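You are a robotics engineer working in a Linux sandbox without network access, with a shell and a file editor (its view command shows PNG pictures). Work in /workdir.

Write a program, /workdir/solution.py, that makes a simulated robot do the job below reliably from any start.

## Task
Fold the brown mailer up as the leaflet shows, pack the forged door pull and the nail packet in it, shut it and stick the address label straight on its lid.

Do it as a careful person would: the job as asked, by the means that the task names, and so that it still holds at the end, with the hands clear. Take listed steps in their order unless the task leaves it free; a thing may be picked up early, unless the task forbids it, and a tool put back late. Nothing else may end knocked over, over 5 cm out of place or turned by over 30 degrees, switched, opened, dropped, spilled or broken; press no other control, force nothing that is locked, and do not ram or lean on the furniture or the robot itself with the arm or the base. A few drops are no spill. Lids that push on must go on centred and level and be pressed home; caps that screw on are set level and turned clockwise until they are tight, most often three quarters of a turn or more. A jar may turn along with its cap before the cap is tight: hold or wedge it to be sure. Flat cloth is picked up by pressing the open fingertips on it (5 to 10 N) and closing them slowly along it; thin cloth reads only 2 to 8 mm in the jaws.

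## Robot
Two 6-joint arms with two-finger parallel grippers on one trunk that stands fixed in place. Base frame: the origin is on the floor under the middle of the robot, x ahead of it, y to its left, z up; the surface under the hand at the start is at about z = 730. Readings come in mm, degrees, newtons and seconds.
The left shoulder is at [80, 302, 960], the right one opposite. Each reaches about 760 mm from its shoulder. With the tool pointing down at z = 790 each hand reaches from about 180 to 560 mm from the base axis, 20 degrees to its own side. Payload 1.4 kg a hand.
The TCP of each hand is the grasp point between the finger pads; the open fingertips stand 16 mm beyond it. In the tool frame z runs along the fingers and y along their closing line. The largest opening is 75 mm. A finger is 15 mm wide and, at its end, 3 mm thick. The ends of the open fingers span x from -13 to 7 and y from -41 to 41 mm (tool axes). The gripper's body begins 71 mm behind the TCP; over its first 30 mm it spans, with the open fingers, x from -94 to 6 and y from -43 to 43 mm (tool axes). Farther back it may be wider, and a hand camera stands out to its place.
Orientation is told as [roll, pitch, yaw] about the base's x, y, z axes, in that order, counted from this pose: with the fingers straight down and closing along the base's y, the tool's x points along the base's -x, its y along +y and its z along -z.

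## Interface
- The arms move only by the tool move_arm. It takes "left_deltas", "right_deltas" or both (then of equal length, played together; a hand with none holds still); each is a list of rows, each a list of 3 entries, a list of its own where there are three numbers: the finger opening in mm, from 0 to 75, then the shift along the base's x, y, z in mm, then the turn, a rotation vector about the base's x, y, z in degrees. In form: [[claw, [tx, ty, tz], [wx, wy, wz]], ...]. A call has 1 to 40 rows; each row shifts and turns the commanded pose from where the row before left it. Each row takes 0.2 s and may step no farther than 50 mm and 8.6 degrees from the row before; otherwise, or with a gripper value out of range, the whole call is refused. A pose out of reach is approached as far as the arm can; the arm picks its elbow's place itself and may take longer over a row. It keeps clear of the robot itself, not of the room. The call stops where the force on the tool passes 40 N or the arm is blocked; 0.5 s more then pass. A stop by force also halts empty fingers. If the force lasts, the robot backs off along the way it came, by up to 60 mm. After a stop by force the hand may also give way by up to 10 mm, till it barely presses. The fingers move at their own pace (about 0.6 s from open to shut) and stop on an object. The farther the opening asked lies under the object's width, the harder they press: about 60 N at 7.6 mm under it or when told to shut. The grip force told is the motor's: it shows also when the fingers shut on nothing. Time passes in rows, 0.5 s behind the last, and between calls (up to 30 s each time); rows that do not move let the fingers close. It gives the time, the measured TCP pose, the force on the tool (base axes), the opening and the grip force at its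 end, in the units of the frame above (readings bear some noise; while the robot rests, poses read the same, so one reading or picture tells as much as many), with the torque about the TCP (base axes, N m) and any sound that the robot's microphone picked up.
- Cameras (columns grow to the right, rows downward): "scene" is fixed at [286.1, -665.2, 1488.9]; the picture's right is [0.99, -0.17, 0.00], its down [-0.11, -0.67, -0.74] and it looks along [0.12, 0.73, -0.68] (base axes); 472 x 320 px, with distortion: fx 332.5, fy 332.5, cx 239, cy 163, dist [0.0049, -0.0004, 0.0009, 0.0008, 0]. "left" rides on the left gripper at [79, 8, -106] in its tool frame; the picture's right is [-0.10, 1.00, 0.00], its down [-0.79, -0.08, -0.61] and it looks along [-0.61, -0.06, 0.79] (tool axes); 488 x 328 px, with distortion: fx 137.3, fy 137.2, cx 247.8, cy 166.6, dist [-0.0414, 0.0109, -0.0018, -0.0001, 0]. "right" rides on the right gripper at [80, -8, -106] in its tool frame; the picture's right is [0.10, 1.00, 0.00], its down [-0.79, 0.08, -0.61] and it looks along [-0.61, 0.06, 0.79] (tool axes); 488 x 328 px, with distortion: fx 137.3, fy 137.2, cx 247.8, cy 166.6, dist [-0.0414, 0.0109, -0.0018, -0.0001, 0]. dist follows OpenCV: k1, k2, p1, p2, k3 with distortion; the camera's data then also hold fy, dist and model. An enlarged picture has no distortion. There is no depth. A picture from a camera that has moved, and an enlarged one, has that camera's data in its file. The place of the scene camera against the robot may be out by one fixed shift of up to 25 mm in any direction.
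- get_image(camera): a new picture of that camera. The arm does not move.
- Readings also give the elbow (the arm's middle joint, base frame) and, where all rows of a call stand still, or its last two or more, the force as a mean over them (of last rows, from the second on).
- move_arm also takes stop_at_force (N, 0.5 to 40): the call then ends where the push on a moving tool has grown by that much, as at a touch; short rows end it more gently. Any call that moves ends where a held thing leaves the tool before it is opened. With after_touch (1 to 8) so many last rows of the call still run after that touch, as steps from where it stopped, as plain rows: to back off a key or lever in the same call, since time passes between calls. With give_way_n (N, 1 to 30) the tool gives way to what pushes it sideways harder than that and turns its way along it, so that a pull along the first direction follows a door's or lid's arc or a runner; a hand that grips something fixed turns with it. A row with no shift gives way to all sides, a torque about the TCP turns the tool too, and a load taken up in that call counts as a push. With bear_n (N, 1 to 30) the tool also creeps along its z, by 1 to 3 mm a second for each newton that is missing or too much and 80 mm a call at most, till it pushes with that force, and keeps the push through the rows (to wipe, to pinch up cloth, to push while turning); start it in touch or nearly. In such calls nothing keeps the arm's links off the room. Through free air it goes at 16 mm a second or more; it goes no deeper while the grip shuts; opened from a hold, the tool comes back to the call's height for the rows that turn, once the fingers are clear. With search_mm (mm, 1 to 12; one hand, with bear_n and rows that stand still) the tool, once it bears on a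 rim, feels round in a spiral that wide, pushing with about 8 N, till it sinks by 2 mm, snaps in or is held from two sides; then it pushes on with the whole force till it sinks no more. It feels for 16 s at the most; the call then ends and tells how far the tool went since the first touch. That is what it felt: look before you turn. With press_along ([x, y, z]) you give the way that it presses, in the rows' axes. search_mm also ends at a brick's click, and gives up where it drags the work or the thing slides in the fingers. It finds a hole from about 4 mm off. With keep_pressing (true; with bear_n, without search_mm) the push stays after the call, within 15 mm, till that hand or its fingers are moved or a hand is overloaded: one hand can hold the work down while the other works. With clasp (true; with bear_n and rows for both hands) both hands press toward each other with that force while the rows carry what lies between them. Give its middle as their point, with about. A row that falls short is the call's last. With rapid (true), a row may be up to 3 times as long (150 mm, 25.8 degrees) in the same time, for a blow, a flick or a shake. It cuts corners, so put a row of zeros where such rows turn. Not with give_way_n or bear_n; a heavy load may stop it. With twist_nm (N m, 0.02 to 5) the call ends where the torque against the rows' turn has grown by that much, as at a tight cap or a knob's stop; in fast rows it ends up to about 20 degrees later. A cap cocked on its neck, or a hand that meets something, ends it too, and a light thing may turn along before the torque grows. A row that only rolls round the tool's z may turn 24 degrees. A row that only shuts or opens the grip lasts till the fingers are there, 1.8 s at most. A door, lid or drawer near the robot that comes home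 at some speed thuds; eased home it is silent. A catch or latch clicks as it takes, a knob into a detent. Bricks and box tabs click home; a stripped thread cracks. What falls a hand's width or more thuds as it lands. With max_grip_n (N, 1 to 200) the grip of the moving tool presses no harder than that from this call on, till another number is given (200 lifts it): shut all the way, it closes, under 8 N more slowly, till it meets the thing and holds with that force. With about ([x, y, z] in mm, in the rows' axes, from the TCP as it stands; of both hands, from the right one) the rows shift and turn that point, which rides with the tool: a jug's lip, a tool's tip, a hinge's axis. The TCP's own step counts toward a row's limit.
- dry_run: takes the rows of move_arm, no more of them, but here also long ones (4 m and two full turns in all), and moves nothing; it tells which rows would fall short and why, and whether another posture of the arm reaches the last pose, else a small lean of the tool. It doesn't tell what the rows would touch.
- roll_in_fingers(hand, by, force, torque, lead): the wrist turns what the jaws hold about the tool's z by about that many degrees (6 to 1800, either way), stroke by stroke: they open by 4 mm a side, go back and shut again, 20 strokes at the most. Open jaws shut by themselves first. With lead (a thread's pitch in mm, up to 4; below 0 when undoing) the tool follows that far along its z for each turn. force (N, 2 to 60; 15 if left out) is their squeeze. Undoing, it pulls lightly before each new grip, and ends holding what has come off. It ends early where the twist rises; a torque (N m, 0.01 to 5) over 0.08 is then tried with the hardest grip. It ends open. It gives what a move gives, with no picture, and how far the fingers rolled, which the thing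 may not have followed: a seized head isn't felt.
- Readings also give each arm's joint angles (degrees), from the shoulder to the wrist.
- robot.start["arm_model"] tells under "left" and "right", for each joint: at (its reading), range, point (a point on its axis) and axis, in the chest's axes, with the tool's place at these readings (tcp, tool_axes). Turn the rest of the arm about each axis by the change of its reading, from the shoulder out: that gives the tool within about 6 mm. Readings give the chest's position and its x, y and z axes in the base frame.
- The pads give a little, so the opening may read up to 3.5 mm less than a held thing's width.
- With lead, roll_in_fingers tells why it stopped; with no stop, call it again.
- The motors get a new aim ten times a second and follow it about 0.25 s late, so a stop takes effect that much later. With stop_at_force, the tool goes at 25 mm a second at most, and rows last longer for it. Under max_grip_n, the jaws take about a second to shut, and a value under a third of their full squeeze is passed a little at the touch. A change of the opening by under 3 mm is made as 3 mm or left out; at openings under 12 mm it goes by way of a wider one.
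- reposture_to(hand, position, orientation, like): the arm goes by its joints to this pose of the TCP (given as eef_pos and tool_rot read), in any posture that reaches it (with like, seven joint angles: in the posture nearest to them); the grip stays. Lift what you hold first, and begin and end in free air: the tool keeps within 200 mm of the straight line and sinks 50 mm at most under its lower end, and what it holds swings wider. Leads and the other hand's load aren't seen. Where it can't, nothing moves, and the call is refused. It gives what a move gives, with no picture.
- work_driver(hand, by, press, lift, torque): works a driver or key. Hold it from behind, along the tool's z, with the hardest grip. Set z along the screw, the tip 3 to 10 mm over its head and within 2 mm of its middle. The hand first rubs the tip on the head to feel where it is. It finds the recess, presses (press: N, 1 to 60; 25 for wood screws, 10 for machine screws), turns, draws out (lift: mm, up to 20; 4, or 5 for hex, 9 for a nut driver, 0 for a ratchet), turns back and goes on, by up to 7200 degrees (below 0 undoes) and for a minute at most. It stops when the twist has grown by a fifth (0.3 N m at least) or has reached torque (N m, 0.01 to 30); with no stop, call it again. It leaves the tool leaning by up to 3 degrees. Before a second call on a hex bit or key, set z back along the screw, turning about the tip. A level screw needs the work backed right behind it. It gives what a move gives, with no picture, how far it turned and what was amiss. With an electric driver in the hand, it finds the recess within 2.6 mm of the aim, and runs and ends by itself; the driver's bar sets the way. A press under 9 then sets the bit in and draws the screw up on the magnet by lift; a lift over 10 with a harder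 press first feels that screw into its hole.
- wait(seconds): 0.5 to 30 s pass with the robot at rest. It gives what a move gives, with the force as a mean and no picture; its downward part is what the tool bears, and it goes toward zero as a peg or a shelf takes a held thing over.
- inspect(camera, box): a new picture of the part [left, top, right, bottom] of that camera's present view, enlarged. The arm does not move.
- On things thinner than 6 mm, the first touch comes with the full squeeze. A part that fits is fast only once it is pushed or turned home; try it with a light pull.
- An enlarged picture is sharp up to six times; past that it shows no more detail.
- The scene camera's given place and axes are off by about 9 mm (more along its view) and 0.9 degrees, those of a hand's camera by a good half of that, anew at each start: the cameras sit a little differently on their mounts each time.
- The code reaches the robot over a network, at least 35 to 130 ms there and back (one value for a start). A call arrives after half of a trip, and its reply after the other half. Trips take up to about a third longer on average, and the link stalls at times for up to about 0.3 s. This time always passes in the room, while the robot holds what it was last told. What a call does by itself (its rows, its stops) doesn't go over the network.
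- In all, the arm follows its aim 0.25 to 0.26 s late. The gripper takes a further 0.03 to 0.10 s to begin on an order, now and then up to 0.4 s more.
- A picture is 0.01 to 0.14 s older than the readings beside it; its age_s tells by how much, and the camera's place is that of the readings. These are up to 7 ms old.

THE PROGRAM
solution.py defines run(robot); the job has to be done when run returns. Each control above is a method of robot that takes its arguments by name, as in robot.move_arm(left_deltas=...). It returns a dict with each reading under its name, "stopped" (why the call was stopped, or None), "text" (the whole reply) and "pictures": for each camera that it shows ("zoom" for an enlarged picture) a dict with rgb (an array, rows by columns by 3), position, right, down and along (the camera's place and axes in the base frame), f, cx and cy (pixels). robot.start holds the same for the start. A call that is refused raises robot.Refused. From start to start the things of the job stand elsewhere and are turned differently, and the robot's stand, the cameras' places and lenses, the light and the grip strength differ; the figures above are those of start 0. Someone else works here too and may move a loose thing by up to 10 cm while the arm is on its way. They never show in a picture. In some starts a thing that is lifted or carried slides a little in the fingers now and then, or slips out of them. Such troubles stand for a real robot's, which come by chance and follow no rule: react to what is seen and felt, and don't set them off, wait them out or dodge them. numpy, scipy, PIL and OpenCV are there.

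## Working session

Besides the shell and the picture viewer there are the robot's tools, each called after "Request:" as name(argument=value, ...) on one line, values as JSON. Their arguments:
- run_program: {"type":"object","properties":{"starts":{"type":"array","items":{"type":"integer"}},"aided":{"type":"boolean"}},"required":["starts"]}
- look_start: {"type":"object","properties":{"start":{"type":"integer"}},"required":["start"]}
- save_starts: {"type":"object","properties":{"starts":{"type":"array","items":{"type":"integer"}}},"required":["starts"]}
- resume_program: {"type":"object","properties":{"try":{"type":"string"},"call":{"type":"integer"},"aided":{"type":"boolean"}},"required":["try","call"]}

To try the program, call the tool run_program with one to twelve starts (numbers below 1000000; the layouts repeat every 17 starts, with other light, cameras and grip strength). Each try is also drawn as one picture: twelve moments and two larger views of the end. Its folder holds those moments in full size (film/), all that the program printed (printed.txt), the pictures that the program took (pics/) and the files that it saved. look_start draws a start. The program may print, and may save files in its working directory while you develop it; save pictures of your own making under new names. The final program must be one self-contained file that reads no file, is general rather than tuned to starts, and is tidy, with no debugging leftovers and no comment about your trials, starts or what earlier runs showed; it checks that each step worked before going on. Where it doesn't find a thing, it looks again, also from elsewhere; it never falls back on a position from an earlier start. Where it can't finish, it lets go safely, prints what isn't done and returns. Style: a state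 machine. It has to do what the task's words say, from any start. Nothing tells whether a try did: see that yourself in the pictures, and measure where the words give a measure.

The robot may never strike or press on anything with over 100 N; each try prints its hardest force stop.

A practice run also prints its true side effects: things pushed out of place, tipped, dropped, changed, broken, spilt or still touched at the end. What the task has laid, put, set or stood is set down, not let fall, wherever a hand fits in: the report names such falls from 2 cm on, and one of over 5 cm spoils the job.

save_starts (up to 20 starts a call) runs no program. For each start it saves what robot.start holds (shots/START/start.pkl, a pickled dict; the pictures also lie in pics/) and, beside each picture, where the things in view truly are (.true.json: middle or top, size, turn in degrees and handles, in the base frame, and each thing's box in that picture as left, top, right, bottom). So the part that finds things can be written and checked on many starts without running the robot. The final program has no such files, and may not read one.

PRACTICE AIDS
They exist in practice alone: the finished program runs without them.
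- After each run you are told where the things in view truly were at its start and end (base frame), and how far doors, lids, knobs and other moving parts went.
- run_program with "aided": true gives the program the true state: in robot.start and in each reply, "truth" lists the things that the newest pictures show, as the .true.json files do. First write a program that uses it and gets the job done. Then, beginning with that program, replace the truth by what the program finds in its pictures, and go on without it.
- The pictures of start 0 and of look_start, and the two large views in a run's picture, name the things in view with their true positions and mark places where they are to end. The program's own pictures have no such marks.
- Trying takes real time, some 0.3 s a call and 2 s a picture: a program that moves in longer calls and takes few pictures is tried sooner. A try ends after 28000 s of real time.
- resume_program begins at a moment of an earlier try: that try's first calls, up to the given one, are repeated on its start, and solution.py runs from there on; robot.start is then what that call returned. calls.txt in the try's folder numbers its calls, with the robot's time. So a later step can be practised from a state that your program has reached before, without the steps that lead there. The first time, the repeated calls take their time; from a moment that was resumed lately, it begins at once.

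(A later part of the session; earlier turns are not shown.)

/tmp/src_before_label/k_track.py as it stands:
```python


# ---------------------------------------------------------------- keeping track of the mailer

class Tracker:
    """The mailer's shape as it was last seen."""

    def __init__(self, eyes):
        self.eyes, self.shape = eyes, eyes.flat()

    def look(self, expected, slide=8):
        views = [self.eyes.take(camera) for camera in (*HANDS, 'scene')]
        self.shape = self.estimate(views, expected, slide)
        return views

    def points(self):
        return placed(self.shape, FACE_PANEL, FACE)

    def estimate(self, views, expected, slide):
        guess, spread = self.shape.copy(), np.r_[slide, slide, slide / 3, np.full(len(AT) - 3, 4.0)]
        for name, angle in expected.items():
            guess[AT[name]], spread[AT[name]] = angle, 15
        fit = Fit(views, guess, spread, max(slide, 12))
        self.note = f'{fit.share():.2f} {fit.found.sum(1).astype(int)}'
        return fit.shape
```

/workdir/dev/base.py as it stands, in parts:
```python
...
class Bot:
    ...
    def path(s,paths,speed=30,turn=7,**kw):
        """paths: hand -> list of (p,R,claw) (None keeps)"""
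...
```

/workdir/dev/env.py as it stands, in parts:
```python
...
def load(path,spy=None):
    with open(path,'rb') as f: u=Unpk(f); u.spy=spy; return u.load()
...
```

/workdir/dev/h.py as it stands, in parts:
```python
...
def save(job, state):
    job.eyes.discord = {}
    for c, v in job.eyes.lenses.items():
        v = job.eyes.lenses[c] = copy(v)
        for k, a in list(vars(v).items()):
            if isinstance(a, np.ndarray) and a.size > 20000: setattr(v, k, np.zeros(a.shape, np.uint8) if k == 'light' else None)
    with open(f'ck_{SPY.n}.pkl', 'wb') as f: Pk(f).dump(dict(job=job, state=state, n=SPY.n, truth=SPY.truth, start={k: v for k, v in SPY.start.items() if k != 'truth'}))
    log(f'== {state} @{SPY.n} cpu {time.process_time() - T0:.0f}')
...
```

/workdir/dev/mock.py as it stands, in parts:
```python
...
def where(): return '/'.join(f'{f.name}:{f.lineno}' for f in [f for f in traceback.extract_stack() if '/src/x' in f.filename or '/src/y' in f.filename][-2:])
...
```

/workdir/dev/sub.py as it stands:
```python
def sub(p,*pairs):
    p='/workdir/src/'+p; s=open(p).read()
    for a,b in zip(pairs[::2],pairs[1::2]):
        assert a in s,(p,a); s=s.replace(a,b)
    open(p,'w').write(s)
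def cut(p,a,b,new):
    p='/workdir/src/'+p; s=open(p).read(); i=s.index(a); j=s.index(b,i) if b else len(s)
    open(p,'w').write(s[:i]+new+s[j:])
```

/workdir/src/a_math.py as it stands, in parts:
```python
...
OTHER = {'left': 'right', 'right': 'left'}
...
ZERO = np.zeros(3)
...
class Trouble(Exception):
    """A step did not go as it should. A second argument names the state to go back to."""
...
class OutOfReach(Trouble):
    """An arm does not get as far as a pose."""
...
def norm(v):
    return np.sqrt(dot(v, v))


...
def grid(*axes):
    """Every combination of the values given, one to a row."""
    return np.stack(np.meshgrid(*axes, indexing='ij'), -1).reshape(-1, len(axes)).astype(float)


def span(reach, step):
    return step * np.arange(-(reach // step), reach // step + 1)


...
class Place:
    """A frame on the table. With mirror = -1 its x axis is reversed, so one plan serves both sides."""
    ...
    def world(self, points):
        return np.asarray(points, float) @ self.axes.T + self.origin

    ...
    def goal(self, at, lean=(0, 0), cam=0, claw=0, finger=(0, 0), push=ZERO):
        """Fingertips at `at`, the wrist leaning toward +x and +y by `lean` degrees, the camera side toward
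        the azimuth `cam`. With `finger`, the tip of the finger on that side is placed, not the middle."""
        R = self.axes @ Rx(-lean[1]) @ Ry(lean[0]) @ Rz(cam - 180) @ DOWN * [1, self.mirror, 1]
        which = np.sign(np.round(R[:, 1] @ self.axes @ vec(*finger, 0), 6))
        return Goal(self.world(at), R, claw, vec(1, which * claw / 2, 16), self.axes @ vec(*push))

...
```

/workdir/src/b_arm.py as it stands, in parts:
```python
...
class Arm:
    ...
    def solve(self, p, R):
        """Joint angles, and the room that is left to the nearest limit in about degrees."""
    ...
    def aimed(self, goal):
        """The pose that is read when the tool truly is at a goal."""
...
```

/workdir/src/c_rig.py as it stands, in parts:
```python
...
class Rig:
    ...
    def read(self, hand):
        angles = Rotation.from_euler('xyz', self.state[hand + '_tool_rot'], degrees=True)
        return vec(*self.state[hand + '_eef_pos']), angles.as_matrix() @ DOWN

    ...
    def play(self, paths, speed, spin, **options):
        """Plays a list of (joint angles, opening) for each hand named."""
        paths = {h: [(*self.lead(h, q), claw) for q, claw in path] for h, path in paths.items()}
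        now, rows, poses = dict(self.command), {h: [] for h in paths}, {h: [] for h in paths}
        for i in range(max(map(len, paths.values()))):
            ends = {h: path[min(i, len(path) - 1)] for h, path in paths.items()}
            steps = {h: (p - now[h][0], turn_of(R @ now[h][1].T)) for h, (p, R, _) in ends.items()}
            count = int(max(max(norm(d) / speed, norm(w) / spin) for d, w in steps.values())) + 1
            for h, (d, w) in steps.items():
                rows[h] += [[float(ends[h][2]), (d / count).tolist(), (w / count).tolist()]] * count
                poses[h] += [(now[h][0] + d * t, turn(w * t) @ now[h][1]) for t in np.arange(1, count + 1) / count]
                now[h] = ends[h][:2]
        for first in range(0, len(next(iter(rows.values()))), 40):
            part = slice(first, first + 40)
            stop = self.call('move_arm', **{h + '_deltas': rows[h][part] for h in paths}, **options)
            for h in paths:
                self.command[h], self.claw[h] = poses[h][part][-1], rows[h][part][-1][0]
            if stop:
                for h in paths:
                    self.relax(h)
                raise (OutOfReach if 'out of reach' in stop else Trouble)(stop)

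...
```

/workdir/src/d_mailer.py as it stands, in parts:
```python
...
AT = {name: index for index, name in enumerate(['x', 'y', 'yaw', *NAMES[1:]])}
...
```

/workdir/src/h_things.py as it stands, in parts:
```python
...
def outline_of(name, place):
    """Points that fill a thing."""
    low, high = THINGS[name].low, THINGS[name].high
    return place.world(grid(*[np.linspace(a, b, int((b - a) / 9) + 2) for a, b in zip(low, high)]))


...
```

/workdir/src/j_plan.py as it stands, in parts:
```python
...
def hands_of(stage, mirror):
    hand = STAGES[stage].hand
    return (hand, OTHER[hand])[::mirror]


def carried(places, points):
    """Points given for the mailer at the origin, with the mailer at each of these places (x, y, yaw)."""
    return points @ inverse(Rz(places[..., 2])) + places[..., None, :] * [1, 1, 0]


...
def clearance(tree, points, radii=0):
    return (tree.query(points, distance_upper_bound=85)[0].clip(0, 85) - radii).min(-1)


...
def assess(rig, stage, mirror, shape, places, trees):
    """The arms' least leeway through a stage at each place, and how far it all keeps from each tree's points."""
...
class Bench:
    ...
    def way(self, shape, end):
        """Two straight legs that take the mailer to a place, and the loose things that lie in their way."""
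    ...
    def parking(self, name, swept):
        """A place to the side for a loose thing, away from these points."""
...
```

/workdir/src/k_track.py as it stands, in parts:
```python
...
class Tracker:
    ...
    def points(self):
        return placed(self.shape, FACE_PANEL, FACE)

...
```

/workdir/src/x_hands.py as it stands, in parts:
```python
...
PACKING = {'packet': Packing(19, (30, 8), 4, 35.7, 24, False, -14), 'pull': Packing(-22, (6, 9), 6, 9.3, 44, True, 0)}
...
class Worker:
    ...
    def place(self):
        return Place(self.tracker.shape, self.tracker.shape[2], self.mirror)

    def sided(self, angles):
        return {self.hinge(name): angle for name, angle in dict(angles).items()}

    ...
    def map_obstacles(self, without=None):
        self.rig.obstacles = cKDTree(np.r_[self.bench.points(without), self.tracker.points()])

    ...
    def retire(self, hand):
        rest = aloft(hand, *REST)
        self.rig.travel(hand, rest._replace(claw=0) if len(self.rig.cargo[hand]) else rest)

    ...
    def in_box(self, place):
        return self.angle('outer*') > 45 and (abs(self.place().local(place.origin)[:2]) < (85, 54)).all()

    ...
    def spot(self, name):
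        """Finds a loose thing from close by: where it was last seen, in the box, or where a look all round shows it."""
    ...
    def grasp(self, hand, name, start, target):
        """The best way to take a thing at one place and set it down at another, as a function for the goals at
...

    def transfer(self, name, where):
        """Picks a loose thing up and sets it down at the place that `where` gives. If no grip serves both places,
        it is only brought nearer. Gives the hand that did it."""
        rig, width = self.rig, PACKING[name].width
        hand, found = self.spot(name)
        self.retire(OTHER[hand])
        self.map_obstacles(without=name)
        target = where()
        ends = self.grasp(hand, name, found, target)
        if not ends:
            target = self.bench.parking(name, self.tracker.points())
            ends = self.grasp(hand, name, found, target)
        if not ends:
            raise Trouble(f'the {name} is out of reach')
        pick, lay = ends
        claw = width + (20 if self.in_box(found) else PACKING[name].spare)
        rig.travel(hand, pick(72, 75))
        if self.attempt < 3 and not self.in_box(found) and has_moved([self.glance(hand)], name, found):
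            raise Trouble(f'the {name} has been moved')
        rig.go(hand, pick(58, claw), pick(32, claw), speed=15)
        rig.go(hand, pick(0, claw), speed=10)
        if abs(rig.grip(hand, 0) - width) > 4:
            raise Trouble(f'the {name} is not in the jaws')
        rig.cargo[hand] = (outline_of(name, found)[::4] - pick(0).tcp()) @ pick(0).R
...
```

```bash
cd /workdir && export OMP_NUM_THREADS=1 && cat > dev/lw.py <<'E'
"""least leeway of all goals of each state at the stations of runs: python3 dev/lw.py 099"""
import sys; ARGS=sys.argv[1:]; sys.argv=sys.argv[:1]
exec(open('/workdir/dev/env.py').read())
import traceback, collections, re
def log(*a): pass
def peek(*a): pass
class Rec(Rig):
    def note(s,h,g):
        f=[f for f in traceback.extract_stack() if 'y_job' in f.filename][-1]; a=s.arms[h]
        try: r=a.solve(*a.aimed(g))[1]
        except Trouble: r=-15
        s.rec.append((float(r),f.name,f.lineno,h))
    def move(s,paths,**k):
        for h,p in paths.items():
            for g in p: s.note(h,g)
            s.goal[h]=p[-1]
    def travel(s,h,g): s.move({h:[g]})
    def follow(s,h,p,**k): s.move({h:p})
    def press(s,G,f): s.move({h:[g] for h,g in G.items()})
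    def grip(s,h,c): return 2
    def wait(s,t): pass
    def tip(s,h): return s.goal[h].p
def goals_of(job,state):
    rig=job.rig; rig.__class__=Rec; rig.rec=[]
    def look(expected=(),*a,**k):
        for n,v in job.sided(expected).items(): job.tracker.shape[AT[n]]=v
        return job.place()
    job.look=job.watch=look; job.approach=lambda G:[rig.travel(h,g) for h,g in G.items()]; job.station=lambda st,*m:hands_of(st,job.mirror); job.retire=lambda h:None
    try: getattr(job,state)()
    except Trouble as e: pass
    return rig.rec
if __name__=='__main__':
  W=collections.defaultdict(list)
  for run in sorted(os.path.basename(d) for p in ARGS for d in glob.glob(f'/workdir/runs/{p}*')):
    marks=[(m[0],int(m[1])) for m in re.findall(r'== (\w+) @(\d+)',open(f'/workdir/runs/{run}/trace.txt').read())]
    for (state,n),(_,n2) in zip(marks,marks[1:]):
        if state in('survey','pack') or 'label' in state: continue
        try: job=load(f'/workdir/runs/{run}/ck_{n}.pkl')['job']; nxt=load(f'/workdir/runs/{run}/ck_{n2}.pkl')['job']
        except Exception as e: continue
        job.tracker.shape[:3]=nxt.tracker.shape[:3]
        if state in('curl_lid','tuck','shut'): job.mirror=nxt.mirror
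        best={}
        for r,f,l,h in goals_of(job,state): best[state,l]=min(r,best.get((state,l),99))
        for k,r in best.items(): W[k].append(round(r))
  for k,v in W.items():
    if min(v)<7: print(k,sorted(v)[:6])
E
python3 dev/lw.py 099 097
```

```text
('curl_lid', 49) [-7, -6, -5, -5, -5, 12]
('curl_lid', 52) [6, 6, 6, 6, 6, 44]
('curl_lid', 57) [-15, -15, -15, -15, -15, 15]
('back_wall', 126) [6, 10, 12, 15, 16, 22]
('side_wall', 202) [6, 16, 19, 22, 35, 43]
('side_wall', 203) [6, 15, 18, 22, 35, 43]
('side_wall', 205) [6, 15, 18, 22, 35, 43]
('side_wall', 208) [6, 16, 19, 22, 35, 43]
('side_wall', 209) [6, 16, 19, 23, 36, 43]
('side_wall', 212) [5, 15, 18, 22, 34, 43]
```

```bash
cd /workdir && export OMP_NUM_THREADS=1 && grep -c TROUBLE runs/097*/trace.txt | tr '\n' ' '; grep -h TROUBLE runs/097*/trace.txt | sort | uniq -c | sort -rn | head -8; cat > /tmp/t.py <<'E'
import sys; sys.argv=sys.argv[:1]
__name__='x'
exec(open('/workdir/dev/lw.py').read())
for run in ('099_start50','099_start53','099_start39'):
    import re
    n=int(re.findall(r'== back_wall @(\d+)',open(f'/workdir/runs/{run}/trace.txt').read())[0])
    job=load(f'/workdir/runs/{run}/ck_{n}.pkl')['job']; print(run,job.mirror,job.tracker.shape[:3])
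    job.tracker.shape[:3]=367,118,-15; job.mirror=-1
    print('  plan',assess(job.rig,'walls',-1,job.tracker.shape,job.tracker.shape[None,:3],[])[0])
    print('  ',sorted([(round(r),l,h) for r,f,l,h in goals_of(job,'back_wall')])[:4])
E
python3 /tmp/t.py; sed -n '126p' src/y_job.py; cat runs/105_start118/printed.txt | head -3
```

```text
runs/097_start18/trace.txt:2 runs/097_start21/trace.txt:5 runs/097_start27/trace.txt:0 runs/097_start28/trace.txt:1 runs/097_start30/trace.txt:1 runs/097_start31/trace.txt:5 runs/097_start33/trace.txt:5 runs/097_start34/trace.txt:5 runs/097_start36/trace.txt:1 runs/097_start37/trace.txt:2 runs/097_start41/trace.txt:0 runs/097_start46/trace.txt:1       5 TROUBLE stick_label NoWay('no free way for the left hand')
      5 TROUBLE pack Trouble('the mailer is not seen')
      5 TROUBLE curl_lid Trouble('the packet has been moved')
      4 TROUBLE shut Trouble('the tuck flap does not bend in')
      2 TROUBLE stick_label Trouble('the label is lost', 'give_up')
      1 TROUBLE stick_label Trouble('the label has stayed on its feeder', 'take_label')
      1 TROUBLE shut Trouble('the lid does not stay shut')
      1 TROUBLE shut Trouble('right hand out of reach, approached as far as the arm can')
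099_start50 -1 [310.9 142.8  -9. ]
  plan [-3.9]
   [(-3, 126, 'left'), (9, 141, 'left'), (10, 128, 'left'), (16, 141, 'left')]
099_start53 -1 [368.3  48.5 -12.3]
  plan [-3.6]
   [(-3, 126, 'left'), (8, 141, 'left'), (9, 128, 'left'), (16, 141, 'left')]
099_start39 -1 [368.5  49.4  -2.7]
  plan [-3.7]
   [(-1, 126, 'left'), (10, 141, 'left'), (11, 128, 'left'), (17, 141, 'left')]
        self.approach({front: poke(P, 5, 80, -20), back: poke(P, 215, 70, 50)})
front_wall: the front wall does not stay upright
back_wall: a pose is out of the left hand's reach
back_wall: a pose is out of the left hand's reach
```

```bash
cd /workdir && export OMP_NUM_THREADS=1 && grep -n "class Trouble" -A14 src/a_math.py; python3 - <<'E'
exec(open('/workdir/dev/sub.py').read())
sub('x_hands.py','''    def transfer(self, name, where):
        """Picks a loose thing up and sets it down at the place that `where` gives. If no grip serves both places,
        it is only brought nearer. Gives the hand that did it."""
        rig, width = self.rig, PACKING[name].width
        hand, found = self.spot(name)
        self.retire(OTHER[hand])
        self.map_obstacles(without=name)
        target = where()
        ends = self.grasp(hand, name, found, target)
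        if not ends:
            target = self.bench.parking(name, self.tracker.points())
            ends = self.grasp(hand, name, found, target)
        if not ends:
            raise Trouble(f'the {name} is out of reach')
        pick, lay = ends
''','''    def plan_transfer(self, first, name, start, target):
        """A hand, this one if it will do, and its grasp to take a thing to its target. If no grasp serves both places,
        then to a free place from which a hand can take it on."""
        def direct(a, b):
            grasps = ((hand, self.grasp(hand, name, a, b)) for hand in (first, OTHER[first]))
            return next(((hand, *ends) for hand, ends in grasps if ends), None)

        spots = grid(np.arange(self.bench.edge + 70, 480, 40), span(360, 40), (0, 90))
        spots = spots[clearance(self.rig.obstacles, carried(spots, outline_of(name, Place(ZERO, 0))[::5])) > 45]
        relays = (Place(spot, spot[2]) for spot in spots[np.argsort(norm(spots[:, :2] - (340, 0)))])
        plan = direct(start, target) or next(filter(None, (direct(p, target) and direct(start, p) for p in relays)), None)
        if not plan:
            raise OutOfReach(f'the {name} is out of reach')
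        return plan

    def transfer(self, name, where):
        """Picks a loose thing up and takes it to the place that `where` gives, or a part of the way.
        Gives the hand that did it."""
        rig, width = self.rig, PACKING[name].width
        hand, found = self.spot(name)
        self.map_obstacles(without=name)
        hand, pick, lay = self.plan_transfer(hand, name, found, where())
        self.retire(OTHER[hand])
''')
E
cat > dev/rl.py <<'E'
"""transfer plans from random drop places: python3 dev/rl.py 099"""
import sys; ARGS=sys.argv[1:]; sys.argv=sys.argv[:1]
exec(open('/workdir/dev/env.py').read())
import re, collections
from multiprocessing import Pool
def log(*a): pass
def one(run):
    marks=[int(m) for m in re.findall(r'== pack @(\d+)',open(f'/workdir/runs/{run}/trace.txt').read())]
    job=load(f'/workdir/runs/{run}/ck_{marks[1]}.pkl')['job']; rng=np.random.default_rng(1); out=[]
    for name in PACKING:
        job.map_obstacles(without=name); P=job.place(); slot=Place(P.world((0,PACKING[name].y,0)),P.yaw); C=collections.Counter(); bad=[]; tm=0
        while sum(C.values())<25:
            p=Place((rng.uniform(job.bench.edge+30,570),rng.uniform(-400,480)),rng.uniform(0,180))
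            if clearance(job.rig.obstacles,outline_of(name,p))<6 or job.in_box(p): continue
            first='left' if p.xy[1]>-20 else 'right'; t=time.process_time()
            try:
                h,a,b=job.plan_transfer(first,name,p,slot); k=('same' if h==first else 'other') if norm(b(0).p[:2]-slot.xy)<1 else 'relay'
            except Trouble: k='none'; bad.append((*p.xy.round().astype(int).tolist(),round(clearance(job.rig.obstacles,outline_of(name,p)))))
            C[k]+=1; tm=max(tm,time.process_time()-t)
        out.append(f'{name} {dict(C)} {tm:.0f}s {bad}')
    return f'{run} {job.tracker.shape[:3].round()} '+' | '.join(out)
for r in Pool(2).imap(one,sorted(os.path.basename(d) for p in ARGS for d in glob.glob(f'/workdir/runs/{p}*'))): print(r,flush=True)
E
time python3 dev/rl.py 099_start4
```

```text
23:class Trouble(Exception):
24-    """A step did not go as it should. A second argument names the state to go back to."""
25-
26-
27-class NoWay(Trouble):
28-    """A hand's way is not free."""
29-
30-
31-class OutOfReach(Trouble):
32-    """An arm does not get as far as a pose."""
33-
34-
35-def vec(*values):
36-    return np.array(values, float)
37-
099_start40 [376.  40. -90.] packet {'same': 24, 'other': 1} 0s [] | pull {'same': 23, 'relay': 2} 0s []
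099_start42 [371.  51. -89.] packet {'same': 24, 'other': 1} 0s [] | pull {'same': 25} 0s []
099_start43 [397.  72. -83.] packet {'same': 23, 'relay': 2} 0s [] | pull {'same': 19, 'relay': 6} 0s []
099_start45 [378.  40. -90.] packet {'same': 24, 'other': 1} 0s [] | pull {'same': 22, 'relay': 3} 0s []
099_start47 [375. 120. 281.] packet {'same': 24, 'relay': 1} 0s [] | pull {'relay': 12, 'same': 11, 'other': 2} 0s []
099_start48 [367.  81. -85.] packet {'same': 24, 'other': 1} 0s [] | pull {'same': 25} 0s []
099_start49 [379.  42. -90.] packet {'same': 24, 'other': 1} 0s [] | pull {'same': 23, 'relay': 2} 0s []
real	0m17.620s
user	0m33.214s
sys	0m0.199s
```

```bash
cd /workdir && python3 - <<'E'
import json,glob,os
import numpy as np
from PIL import Image, ImageDraw
fs=sorted(glob.glob('runs/105_start117/pics/*.png'),key=lambda f:int(os.path.basename(f).split('_')[0]))
sel=[f for f in fs if 860<int(os.path.basename(f).split('_')[0])<1075]
print(' '.join(os.path.basename(f)[:-4].replace('_zoom','')+':'+str(round(json.load(open(f[:-3]+'json'))['position'][2])) for f in sel))
E
cat src/k_track.py
```

```text
861:1081 862:1075 863:1344 869:1081 870_right:834 871:1344 881:903 882_right:836 883:1344 896:1073 897:1085 898:1344 904:1066 905:1071 906:1344 913:1066 914_right:833 915:1344 925:906 926_right:835 927:1344 940:1074 941:1077 942:1344 950:1080 951:1077 952:1344 965:1066 966:1072 967:1344 974:1066 975_right:834 976:1344 985:905 986_right:835 987:1344 1001:1053 1002:1084 1003:1344 1010:1075 1011:1076 1012:1344 1019:1075 1020_right:835 1021:1344 1032:905 1033_right:834 1034:1344 1046:1073 1047:1077 1048:1344 1049:1074 1050:1078 1051:1344 1058:840 1059:1078 1060:1344 1070:840 1071:902 1072:1344


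# ---------------------------------------------------------------- keeping track of the mailer

# For each kind of hinge: the angles that it can stand at, in steps that move its far edge by a few millimetres.
SWING = {'front': (0, 165, 6), 'back': (0, 165, 2.5), 'lid': (-40, 95, 2.5), 'tuck': (-30, 125, 7),
         'front ear': (-80, 150, 7), 'back ear': (-80, 150, 7), 'wing': (-20, 170, 7), 'outer': (0, 95, 4),
         'top': (0, 105, 6), 'inner': (0, 110, 7)}
GOOD_SHARE = 0.6


def support(views, nudges, shape):
    """How well pictures bear a shape out: the edges found, less those missed, less card that is not there."""
    total, face = 0, placed(shape, FACE_PANEL[::2], FACE[::2])
    for view, nudge in zip(views, nudges):
        pairs = match(view, shape, nudge, 4)
        if pairs:
            total += ((pairs.merit - 0.35) * np.where(pairs.edges.backed, 0.5, 1)).sum()
        card, light, depth = (sample(image, view.pixels(face, nudge)) for image in (view.card, view.light, view.depth))
        total -= 2 * (0.4 - card)[(card < 0.4) & (light > view.gloom) & (depth > norm(face - view.position))].sum()
    return total


def sought(views, shape, moves, width):
    """The shape, shifted and turned by that one of these moves which suits the pictures best."""
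    return shape + np.r_[moves[search(views, shape, moves, width).argmax()], np.zeros(len(shape) - 3)]


class Tracker:
    """The mailer's shape as it was last seen. `locked` names the hinges that can no longer move, and `in_play`
    those that the work in hand may move."""

    def __init__(self, eyes):
        self.eyes, self.shape, self.locked, self.in_play = eyes, eyes.flat(), set(), []

    def points(self):
        return placed(self.shape, FACE_PANEL, FACE)

    def guess(self, angles):
        shape = self.shape.copy()
        shape[[AT[name] for name in angles]] = list(angles.values())
        return shape

    def lock(self, angles):
        self.shape = self.guess(angles)
        self.locked.update(angles)

    def look(self, expected, slide, clear, rivals):
        """Fits the shape to new pictures. Only with a clear view are hinges swung through all their angles.
        If little is found, the mailer is sought in a wide circle."""
        guess, others = self.guess(expected), [self.guess(angles) for angles in rivals]
        points = placed(np.stack([self.shape, guess, *others]), RIM_PANEL, RIM).reshape(-1, 3)
        views = [self.eyes.take(camera, points) for camera in self.eyes.cameras]
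        fit = self.estimate(views, guess, expected, slide, clear)
        if rivals:
            others = [self.refine(views, other, angles, slide, False) for other, angles in zip(others, rivals)]
            fit = max(fit, *others, key=lambda fit: support(views, fit.nudges, fit.shape))
        if fit.share() < 0.3:
            views = [self.eyes.take(camera) for camera in self.eyes.cameras]
            guess = sought(views, guess, grid(span(140, 10), span(140, 10), span(42, 6)), 9)
            fit = max(fit, self.estimate(views, guess, expected, 10, clear), key=Fit.share)
        if fit.share() < 0.25:
            raise Trouble('the mailer is not seen')
        self.shape = fit.shape

    def estimate(self, views, guess, moved, slide, clear):
        """A fit from the guess. If that is poor, it is tried from a place nearby and with more hinges free."""
        fit = self.refine(views, guess, moved, slide, clear)
        if clear and fit.share() < GOOD_SHARE:
            nearby = sought(views, guess, grid(span(36, 4), span(36, 4), span(12, 3)), 5)
            fit = max(fit, self.refine(views, nearby, moved, 4, clear), key=Fit.share)
        if clear and fit.share() < GOOD_SHARE:
            fit = max(fit, self.refine(views, fit.shape, self.in_play, 4, clear), key=Fit.share)
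        return fit

    def refine(self, views, guess, moved, slide, swing):
        hinges = [0 if name in self.locked else 8 if name in moved else 2 for name in NAMES[1:]]
        spread = vec(slide, slide, slide / 3, *hinges)
        fit = Fit(views, guess, spread, 5 + 1.5 * slide)
        shape = fit.shape.copy()
        for name in [name for name in NAMES[1:] if swing and name in moved and name not in self.locked]:
            angles = np.r_[shape[AT[name]], np.arange(*SWING[name.rstrip('+-')])]
            swings = shape + np.outer(angles - angles[0], np.eye(len(AT))[AT[name]])
            surprise = np.minimum(((angles - guess[AT[name]]) / 15) ** 2, 7)
            shape = swings[(vec(*[support(views, fit.nudges, swung) for swung in swings]) - surprise).argmax()]
        changed = abs(shape - fit.shape) > 0
        return Fit(views, np.where(changed, shape, guess), spread, 7, shape) if changed.any() else fit
```

```bash
cd /workdir && python3 - <<'E'
import json,glob,os
from PIL import Image, ImageDraw
W=Image.new('RGB',(4*330,3*250))
for k,n in enumerate((881,925,985,1032,896,940,1001,1046,897,941,1002,1047)):
    im=Image.open(f'runs/105_start117/pics/{n}_zoom.png'); im.thumbnail((330,250)); ImageDraw.Draw(im).text((2,2),str(n),fill=(255,255,0)); W.paste(im,((k%4)*330,(k//4)*250))
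W.save('v/m.png')
E
```

```text
(no output)
```

View /workdir/v/m.png

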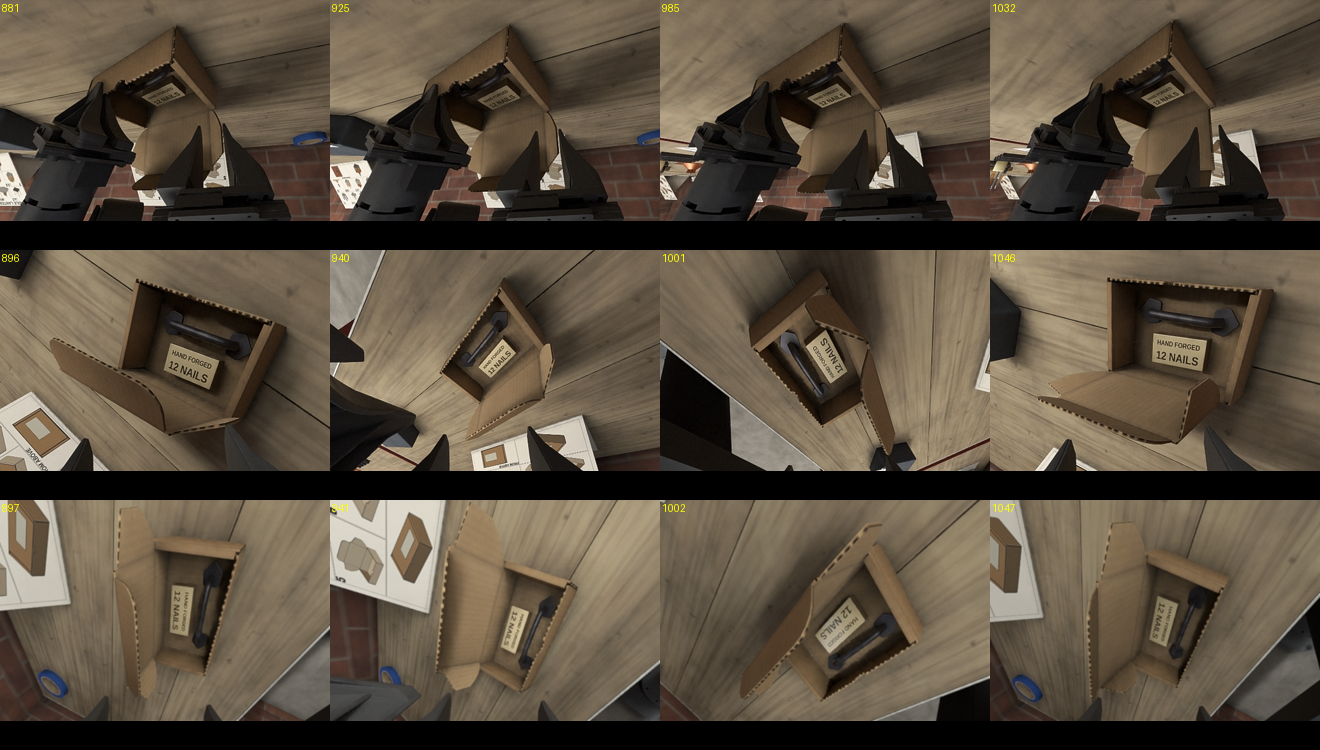

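```bash
cd /workdir && for r in runs/099* runs/097*; do grep -E "^#[0-9]+ wing " $r/trace.txt | sed -E 's/.*li(-?[0-9]+) tu(-?[0-9]+).* w\+(-?[0-9]+).* w-(-?[0-9]+).*ERR (\[[^]]*\]) ([0-9.]+)(.*)/li\1 w\3\/\4\7/' | tr '\n' '|'; done | tr -s ' '; echo; grep -A22 "== wing" runs/099_start53/trace.txt | head -36 | sed -E 's/ fe\+.*w\+/ w+/; s/move_arm //' | cut -c1-100 | tail -19; grep -n "wing" src/d_mailer.py
```

```text
#571 wing (379,43,-91) fr90 ba90 li-3 tu16 fe+90 be+90 o+90 t+80 i+98 fe-90 be-90 w-68 o-90 t-80 i-99 ERR [-0.2 -1.6 -0.4] 0.65 |#608 wing (380,42,-93) fr89 ba90 li-3 fe+90 be+90 w+67 o+90 t+81 i+98 fe-90 be-90 w-96 o-90 t-80 i-99 ERR [ 0.2 -1.5 1.8] 0.66 tuck:15 |#640 wing (374,39,-87) fr91 ba90 li-4 tu6 fe+90 be+90 o+90 t+84 i+95 fe-90 be-90 w-68 o-90 t-81 i-98 ERR [ 0.3 -1.4 -1. ] 0.68 |#678 wing (375,36,-88) fr90 ba90 li-5 fe+90 be+90 w+67 o+90 t+84 i+95 fe-90 be-90 w-96 o-90 t-81 i-98 ERR [ 1.1 -0.3 -0.6] 0.70 |#610 wing (372,54,-89) fr91 ba90 li-5 tu7 fe+90 be+90 o+90 t+81 i+98 fe-90 be-90 w-67 o-89 t-92 i-87 ERR [ 0. -1.6 -0.2] 0.65 |li-7 w67/96 |#561 wing (399,72,-82) fr90 ba90 li-3 tu6 fe+90 be+90 o+90 t+80 i+99 fe-90 be-90 w-68 o-90 t-80 i-99 ERR [-0. 0.9 0.1] 0.69 |#613 wing (379,40,-88) fr90 ba90 li-3 fe+90 be+90 w+68 o+90 t+80 i+99 fe-90 be-90 w-97 o-90 t-80 i-99 ERR [0.4 1.9 0. ] 0.68 |#628 wing (381,43,-89) fr90 ba90 li-3 tu7 fe+90 be+90 o+89 t+92 i+87 fe-90 be-90 w-67 o-90 t-81 i-98 ERR [-0.2 -0.4 -0.3] 0.60 |#666 wing (383,41,-89) fr90 ba90 li-3 fe+90 be+90 w+68 o+89 t+92 i+87 fe-90 be-90 w-92 o-90 t-81 i-98 ERR [0.2 1.9 0.1] 0.66 |#559 wing (377,124,-82) fr90 ba90 tu7 fe+90 be+90 o+90 t+80 i+99 fe-90 be-90 w-67 o-90 t-81 i-98 ERR [-0.6 -0.5 -0.4] 0.63 |#612 wing (378,45,-88) fr90 ba90 tu5 fe+90 be+90 w+68 o+90 t+80 i+99 fe-90 be-90 w-95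 o-90 t-81 i-98 ERR [0. 0.6 0.6] 0.69 |#619 wing (368,83,-84) fr90 ba90 li-8 tu8 fe+90 be+90 o+90 t+80 i+99 fe-90 be-90 w-68 o-90 t-80 i-99 ERR [ 0.6 -0.4 -0.7] 0.56 |#654 wing (369,82,-84) fr90 ba89 li-7 fe+90 be+90 w+67 o+90 t+80 i+99 fe-90 be-90 w-95 o-90 t-80 i-99 ERR [0.4 1.4 0.3] 0.71 |#596 wing (378,44,-90) fr90 ba90 li-3 tu7 fe+90 be+90 o+89 t+89 i+90 fe-90 be-90 w-68 o-90 t-80 i-98 ERR [-1.7 -2.5 0.1] 0.57 |#634 wing (377,42,-90) fr90 ba90 li-4 fe+90 be+90 w+67 o+89 t+89 i+90 fe-90 be-90 w-96 o-90 t-81 i-98 ERR [-0.7 -1.2 -0.1] 0.69 |#659 wing (381,40,-90) fr90 ba90 li-9 tu3 fe+90 be+90 o+90 t+92 i+87 fe-90 be-90 w-68 o-90 t-81 i-98 ERR [-0.4 -0.3 1. ] 0.68 |#697 wing (385,38,-90) fr90 ba90 li-9 fe+90 be+90 w+66 o+89 t+92 i+87 fe-90 be-90 w-95 o-90 t-81 i-98 ERR [-3.5 -1. 0.8] 0.55 |#583 wing (392,102,-79) fr90 ba90 li-3 tu7 fe+90 be+90 o+90 t+81 i+98 fe-90 be-90 w-68 o-90 t-81 i-98 ERR [ 0.7 -0.5 -0.3] 0.70 |#635 wing (379,45,-88) fr91 ba90 tu6 fe+90 be+90 w+68 o+90 t+81 i+98 fe-90 be-90 w-98 o-90 t-81 i-98 ERR [ 0.7 -0. 0.7] 0.69 |#615 wing (380,43,-88) fr90 ba89 li-3 tu6 fe+90 be+90 o+89 t+88 i+92 fe-90 be-90 w-68 o-90 t-92 i-87 ERR [-1.3 -2.1 -0.9] 0.63 |#657 wing (378,78,-86) fr91 ba90 fe+90 be+90 w+67 o+89 t+87 i+92 fe-90 be-89 w-98 o-89 t-92 i-87 ERR [-0.6 -1.4 0.7] 0.69 |#550 wing (377,41,-91) fr90 ba90 li-3 tu5 fe+90 be+90 o+90 t+81 i+98 fe-90 be-90 w-68 o-90 t-80 i-99 ERR [ 0. -0.1 -0.2] 0.65 |#588 wing (377,40,-90) fr90 ba90 li-3 fe+90 be+90 w+68 o+90 t+81 i+98 fe-90 be-90 w-96 o-90 t-80 i-99 ERR [ 1. 0.6 -0.1] 0.70 |#587 wing (383,41,-90) fr91 ba89 li-6 tu5 fe+90 be+90 o+90 t+80 i+99 fe-90 be-90 w-68 o-90 t-81 i-98 ERR [ 0.6 -1.2 -0.6] 0.66 |#624 wing (386,40,-91) fr89 ba90 li-6 fe+90 be+90 w+67 o+90 t+80 i+99 fe-90 be-90 w-95 o-90 t-81 i-98 ERR [ 1.3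 -0.1 0.1] 0.68 |#572 wing (381,40,-90) fr91 ba89 li-3 tu8 fe+90 be+90 o+90 t+85 i+94 fe-90 be-90 w-68 o-90 t-81 i-98 ERR [-0.2 -0.4 -1. ] 0.68 |li-3 w68/96 |#544 wing (382,40,-89) fr90 ba89 li-3 tu7 fe+90 be+90 o+90 t+82 i+98 fe-90 be-90 w-67 o-90 t-80 i-99 ERR [-0.5 -2.3 -0.5] 0.65 |li-3 w68/96 |#577 wing (383,40,-90) fr90 ba90 li-6 tu8 fe+90 be+90 o+90 t+80 i+98 fe-90 be-90 w-68 o-90 t-80 i-99 ERR [ 0.1 0.5 -0.3] 0.61 |#615 wing (386,40,-89) fr90 ba90 li-6 fe+90 be+90 w+68 o+90 t+81 i+98 fe-90 be-90 w-98 o-90 t-80 i-99 ERR [ 0.4 2.4 -0.4] 0.62 |#544 wing (387,123,-80) fr91 ba90 li-3 tu5 fe+90 be+90 o+90 t+81 i+98 fe-90 be-90 w-68 o-90 t-92 i-87 ERR [-1.3 1.1 -0.6] 0.63 |#596 wing (382,42,-88) fr90 ba90 li-3 fe+90 be+90 w+69 o+90 t+81 i+98 fe-90 be-90 w-97 o-89 t-92 i-87 ERR [0.2 2.4 0.3] 0.67 |#612 wing (372,78,-83) fr91 ba90 li-4 tu4 fe+90 be+90 o+90 t+80 i+99 fe-90 be-90 w-67 o-90 t-81 i-98 ERR [ 0.8 -0.4 0.4] 0.52 |li-4 w67/98 |#587 wing (380,45,-93) fr90 ba90 li-3 tu5 fe+90 be+90 o+90 t+82 i+98 fe-90 be-90 w-69 o-90 t-92 i-87 ERR [-1.8 -3.1 -0.4] 0.62 |#625 wing (380,45,-93) fr90 ba90 li-4 fe+90 be+90 w+67 o+90 t+82 i+97 fe-90 be-90 w-95 o-89 t-92 i-87 ERR [-1.2 -0.6 -0.1] 0.64 |#606 wing (413,57,-81) fr90 ba89 li-3 tu7 fe+90 be+90 o+90 t+93 i+86 fe-90 be-90 w-69 o-90 t-81 i-98 ERR [ 0.3 -0.9 -0.4] 0.64 |#658 wing (387,39,-88) fr90 ba90 li-3 fe+90 be+90 w+68 o+89 t+93 i+87 fe-90 be-90 w-98 o-90 t-81 i-98 ERR [-1. -0.9 1. ] 0.68 |#549 wing (386,45,-91) fr90 ba90 li-3 tu6 fe+90 be+90 o+90 t+81 i+98 fe-90 be-90 w-69 o-90 t-80 i-99 ERR [-0.1 -0.6 -0.1] 0.62 |#587 wing (387,45,-90) fr90 ba90 li-3 fe+90 be+90 w+68 o+90 t+81 i+98 fe-90 be-90 w-96 o-90 t-80 i-99 ERR [-0.8 -0.3 0.8] 0.71 |#607 wing (399,117,-82) fr90 ba90 li-3 tu6 fe+90 be+90 o+90 t+92 i+87 fe-90 be-90 w-68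 o-89 t-92 i-88 ERR [-1.5 -2.4 0.2] 0.56 |#659 wing (383,42,-90) fr91 ba90 li-3 fe+90 be+90 w+67 o+89 t+92 i+87 fe-90 be-89 w-97 o-89 t-91 i-88 ERR [-0.6 1. 1.2] 0.73 |
612 1326s step:783/wing:576 lF[ 5 -2  0] g23.9 rF[-1 -2 15] g2.7  
#615 wing (380,43,-88) fr90 ba89 li-3 tu6 fe+90 be+90 o+89 t+88 i+92 fe-90 be-90 w-68 o-90 t-92 i-87
616 1330s step:783/wing:579 lF[-5 -1  0] g36.1 rF[-1 -1 13] g2.7  
617 1332s step:783/wing:582 lF[-3  1  1] g36.1 rF[-1 -1 16] g2.7  
618 1334s step:783/wing:583 lF[-1  2  2] g25.5 rF[ 0 -1 14] g2.7  
619 1335s step:783/wing:584 lF[-6  3  0] g10.6 rF[-1 -1 14] g2.7  
--
== wing @630 cpu 372
632 1364s watch:69/face:78 lF[ 2 -1  0] g74.9 rF[1 2 3] g74.9  
634 1366s watch:69/face:78 lF[ 5 -2  2] g74.9 rF[1 1 2] g74.9  
#637 watch (379,78,-87) fr90 ba89 fe+90 be+90 o+89 t+87 i+92 fe-90 be-90 w-98 o-90 t-92 i-87 ERR [-0
638 1378s take_wall:194/approach:182 lF[-5  1  1] g34.6 rF[-1  0  0] g74.9  
639 1379s hold_box:475/take_wall:195 lF[0 0 3] g34.6 rF[1 1 0] g74.9  
640 1381s hold_box:475/take_wall:196 lF[-2  2  2] g34.6 rF[0 0 1] g74.9  
641 1382s hold_box:475/take_wall:197 lF[0 2 5] g2.7 rF[1 1 1] g74.9  
642 1383s wing:565/hold_box:476 lF[-1  1 14] g2.7 rF[ 1 -1  1] g74.9  
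#645 hold_box (377,78,-86) fr91 ba90 fe+90 be+90 o+89 t+87 i+92 fe-90 be-90 w-98 o-89 t-92 i-87 ERR 
647 1389s step:783/wing:568 lF[ 0 -1 14] g2.7 rF[-7 -2  0] g44.1  
648 1390s step:783/wing:569 lF[-1  0 14] g2.7 rF[-7 -3  0] g44.1  
25:        ('wing', 'lid', 77.3, [(77.3, 107.3), (85, 109), (97.5, 118), (108, 132), (118.7, 151), (118.7, 187.5),
```

```bash
cd /workdir && python3 - <<'E'
from PIL import Image, ImageDraw
W=Image.new('RGB',(3*400,2*290))
for k,n in enumerate(('863_zoom','883_zoom','898_zoom','1012_zoom','1034_zoom','1048_zoom')):
    im=Image.open(f'runs/105_start117/pics/{n}.png'); s=min(400/im.width,290/im.height); im=im.resize((int(im.width*s),int(im.height*s))); ImageDraw.Draw(im).text((2,2),str(n),fill=(255,255,0)); W.paste(im,((k%3)*400,(k//3)*290))
W.save('v/m.png')
E
```

```text
(no output)
```

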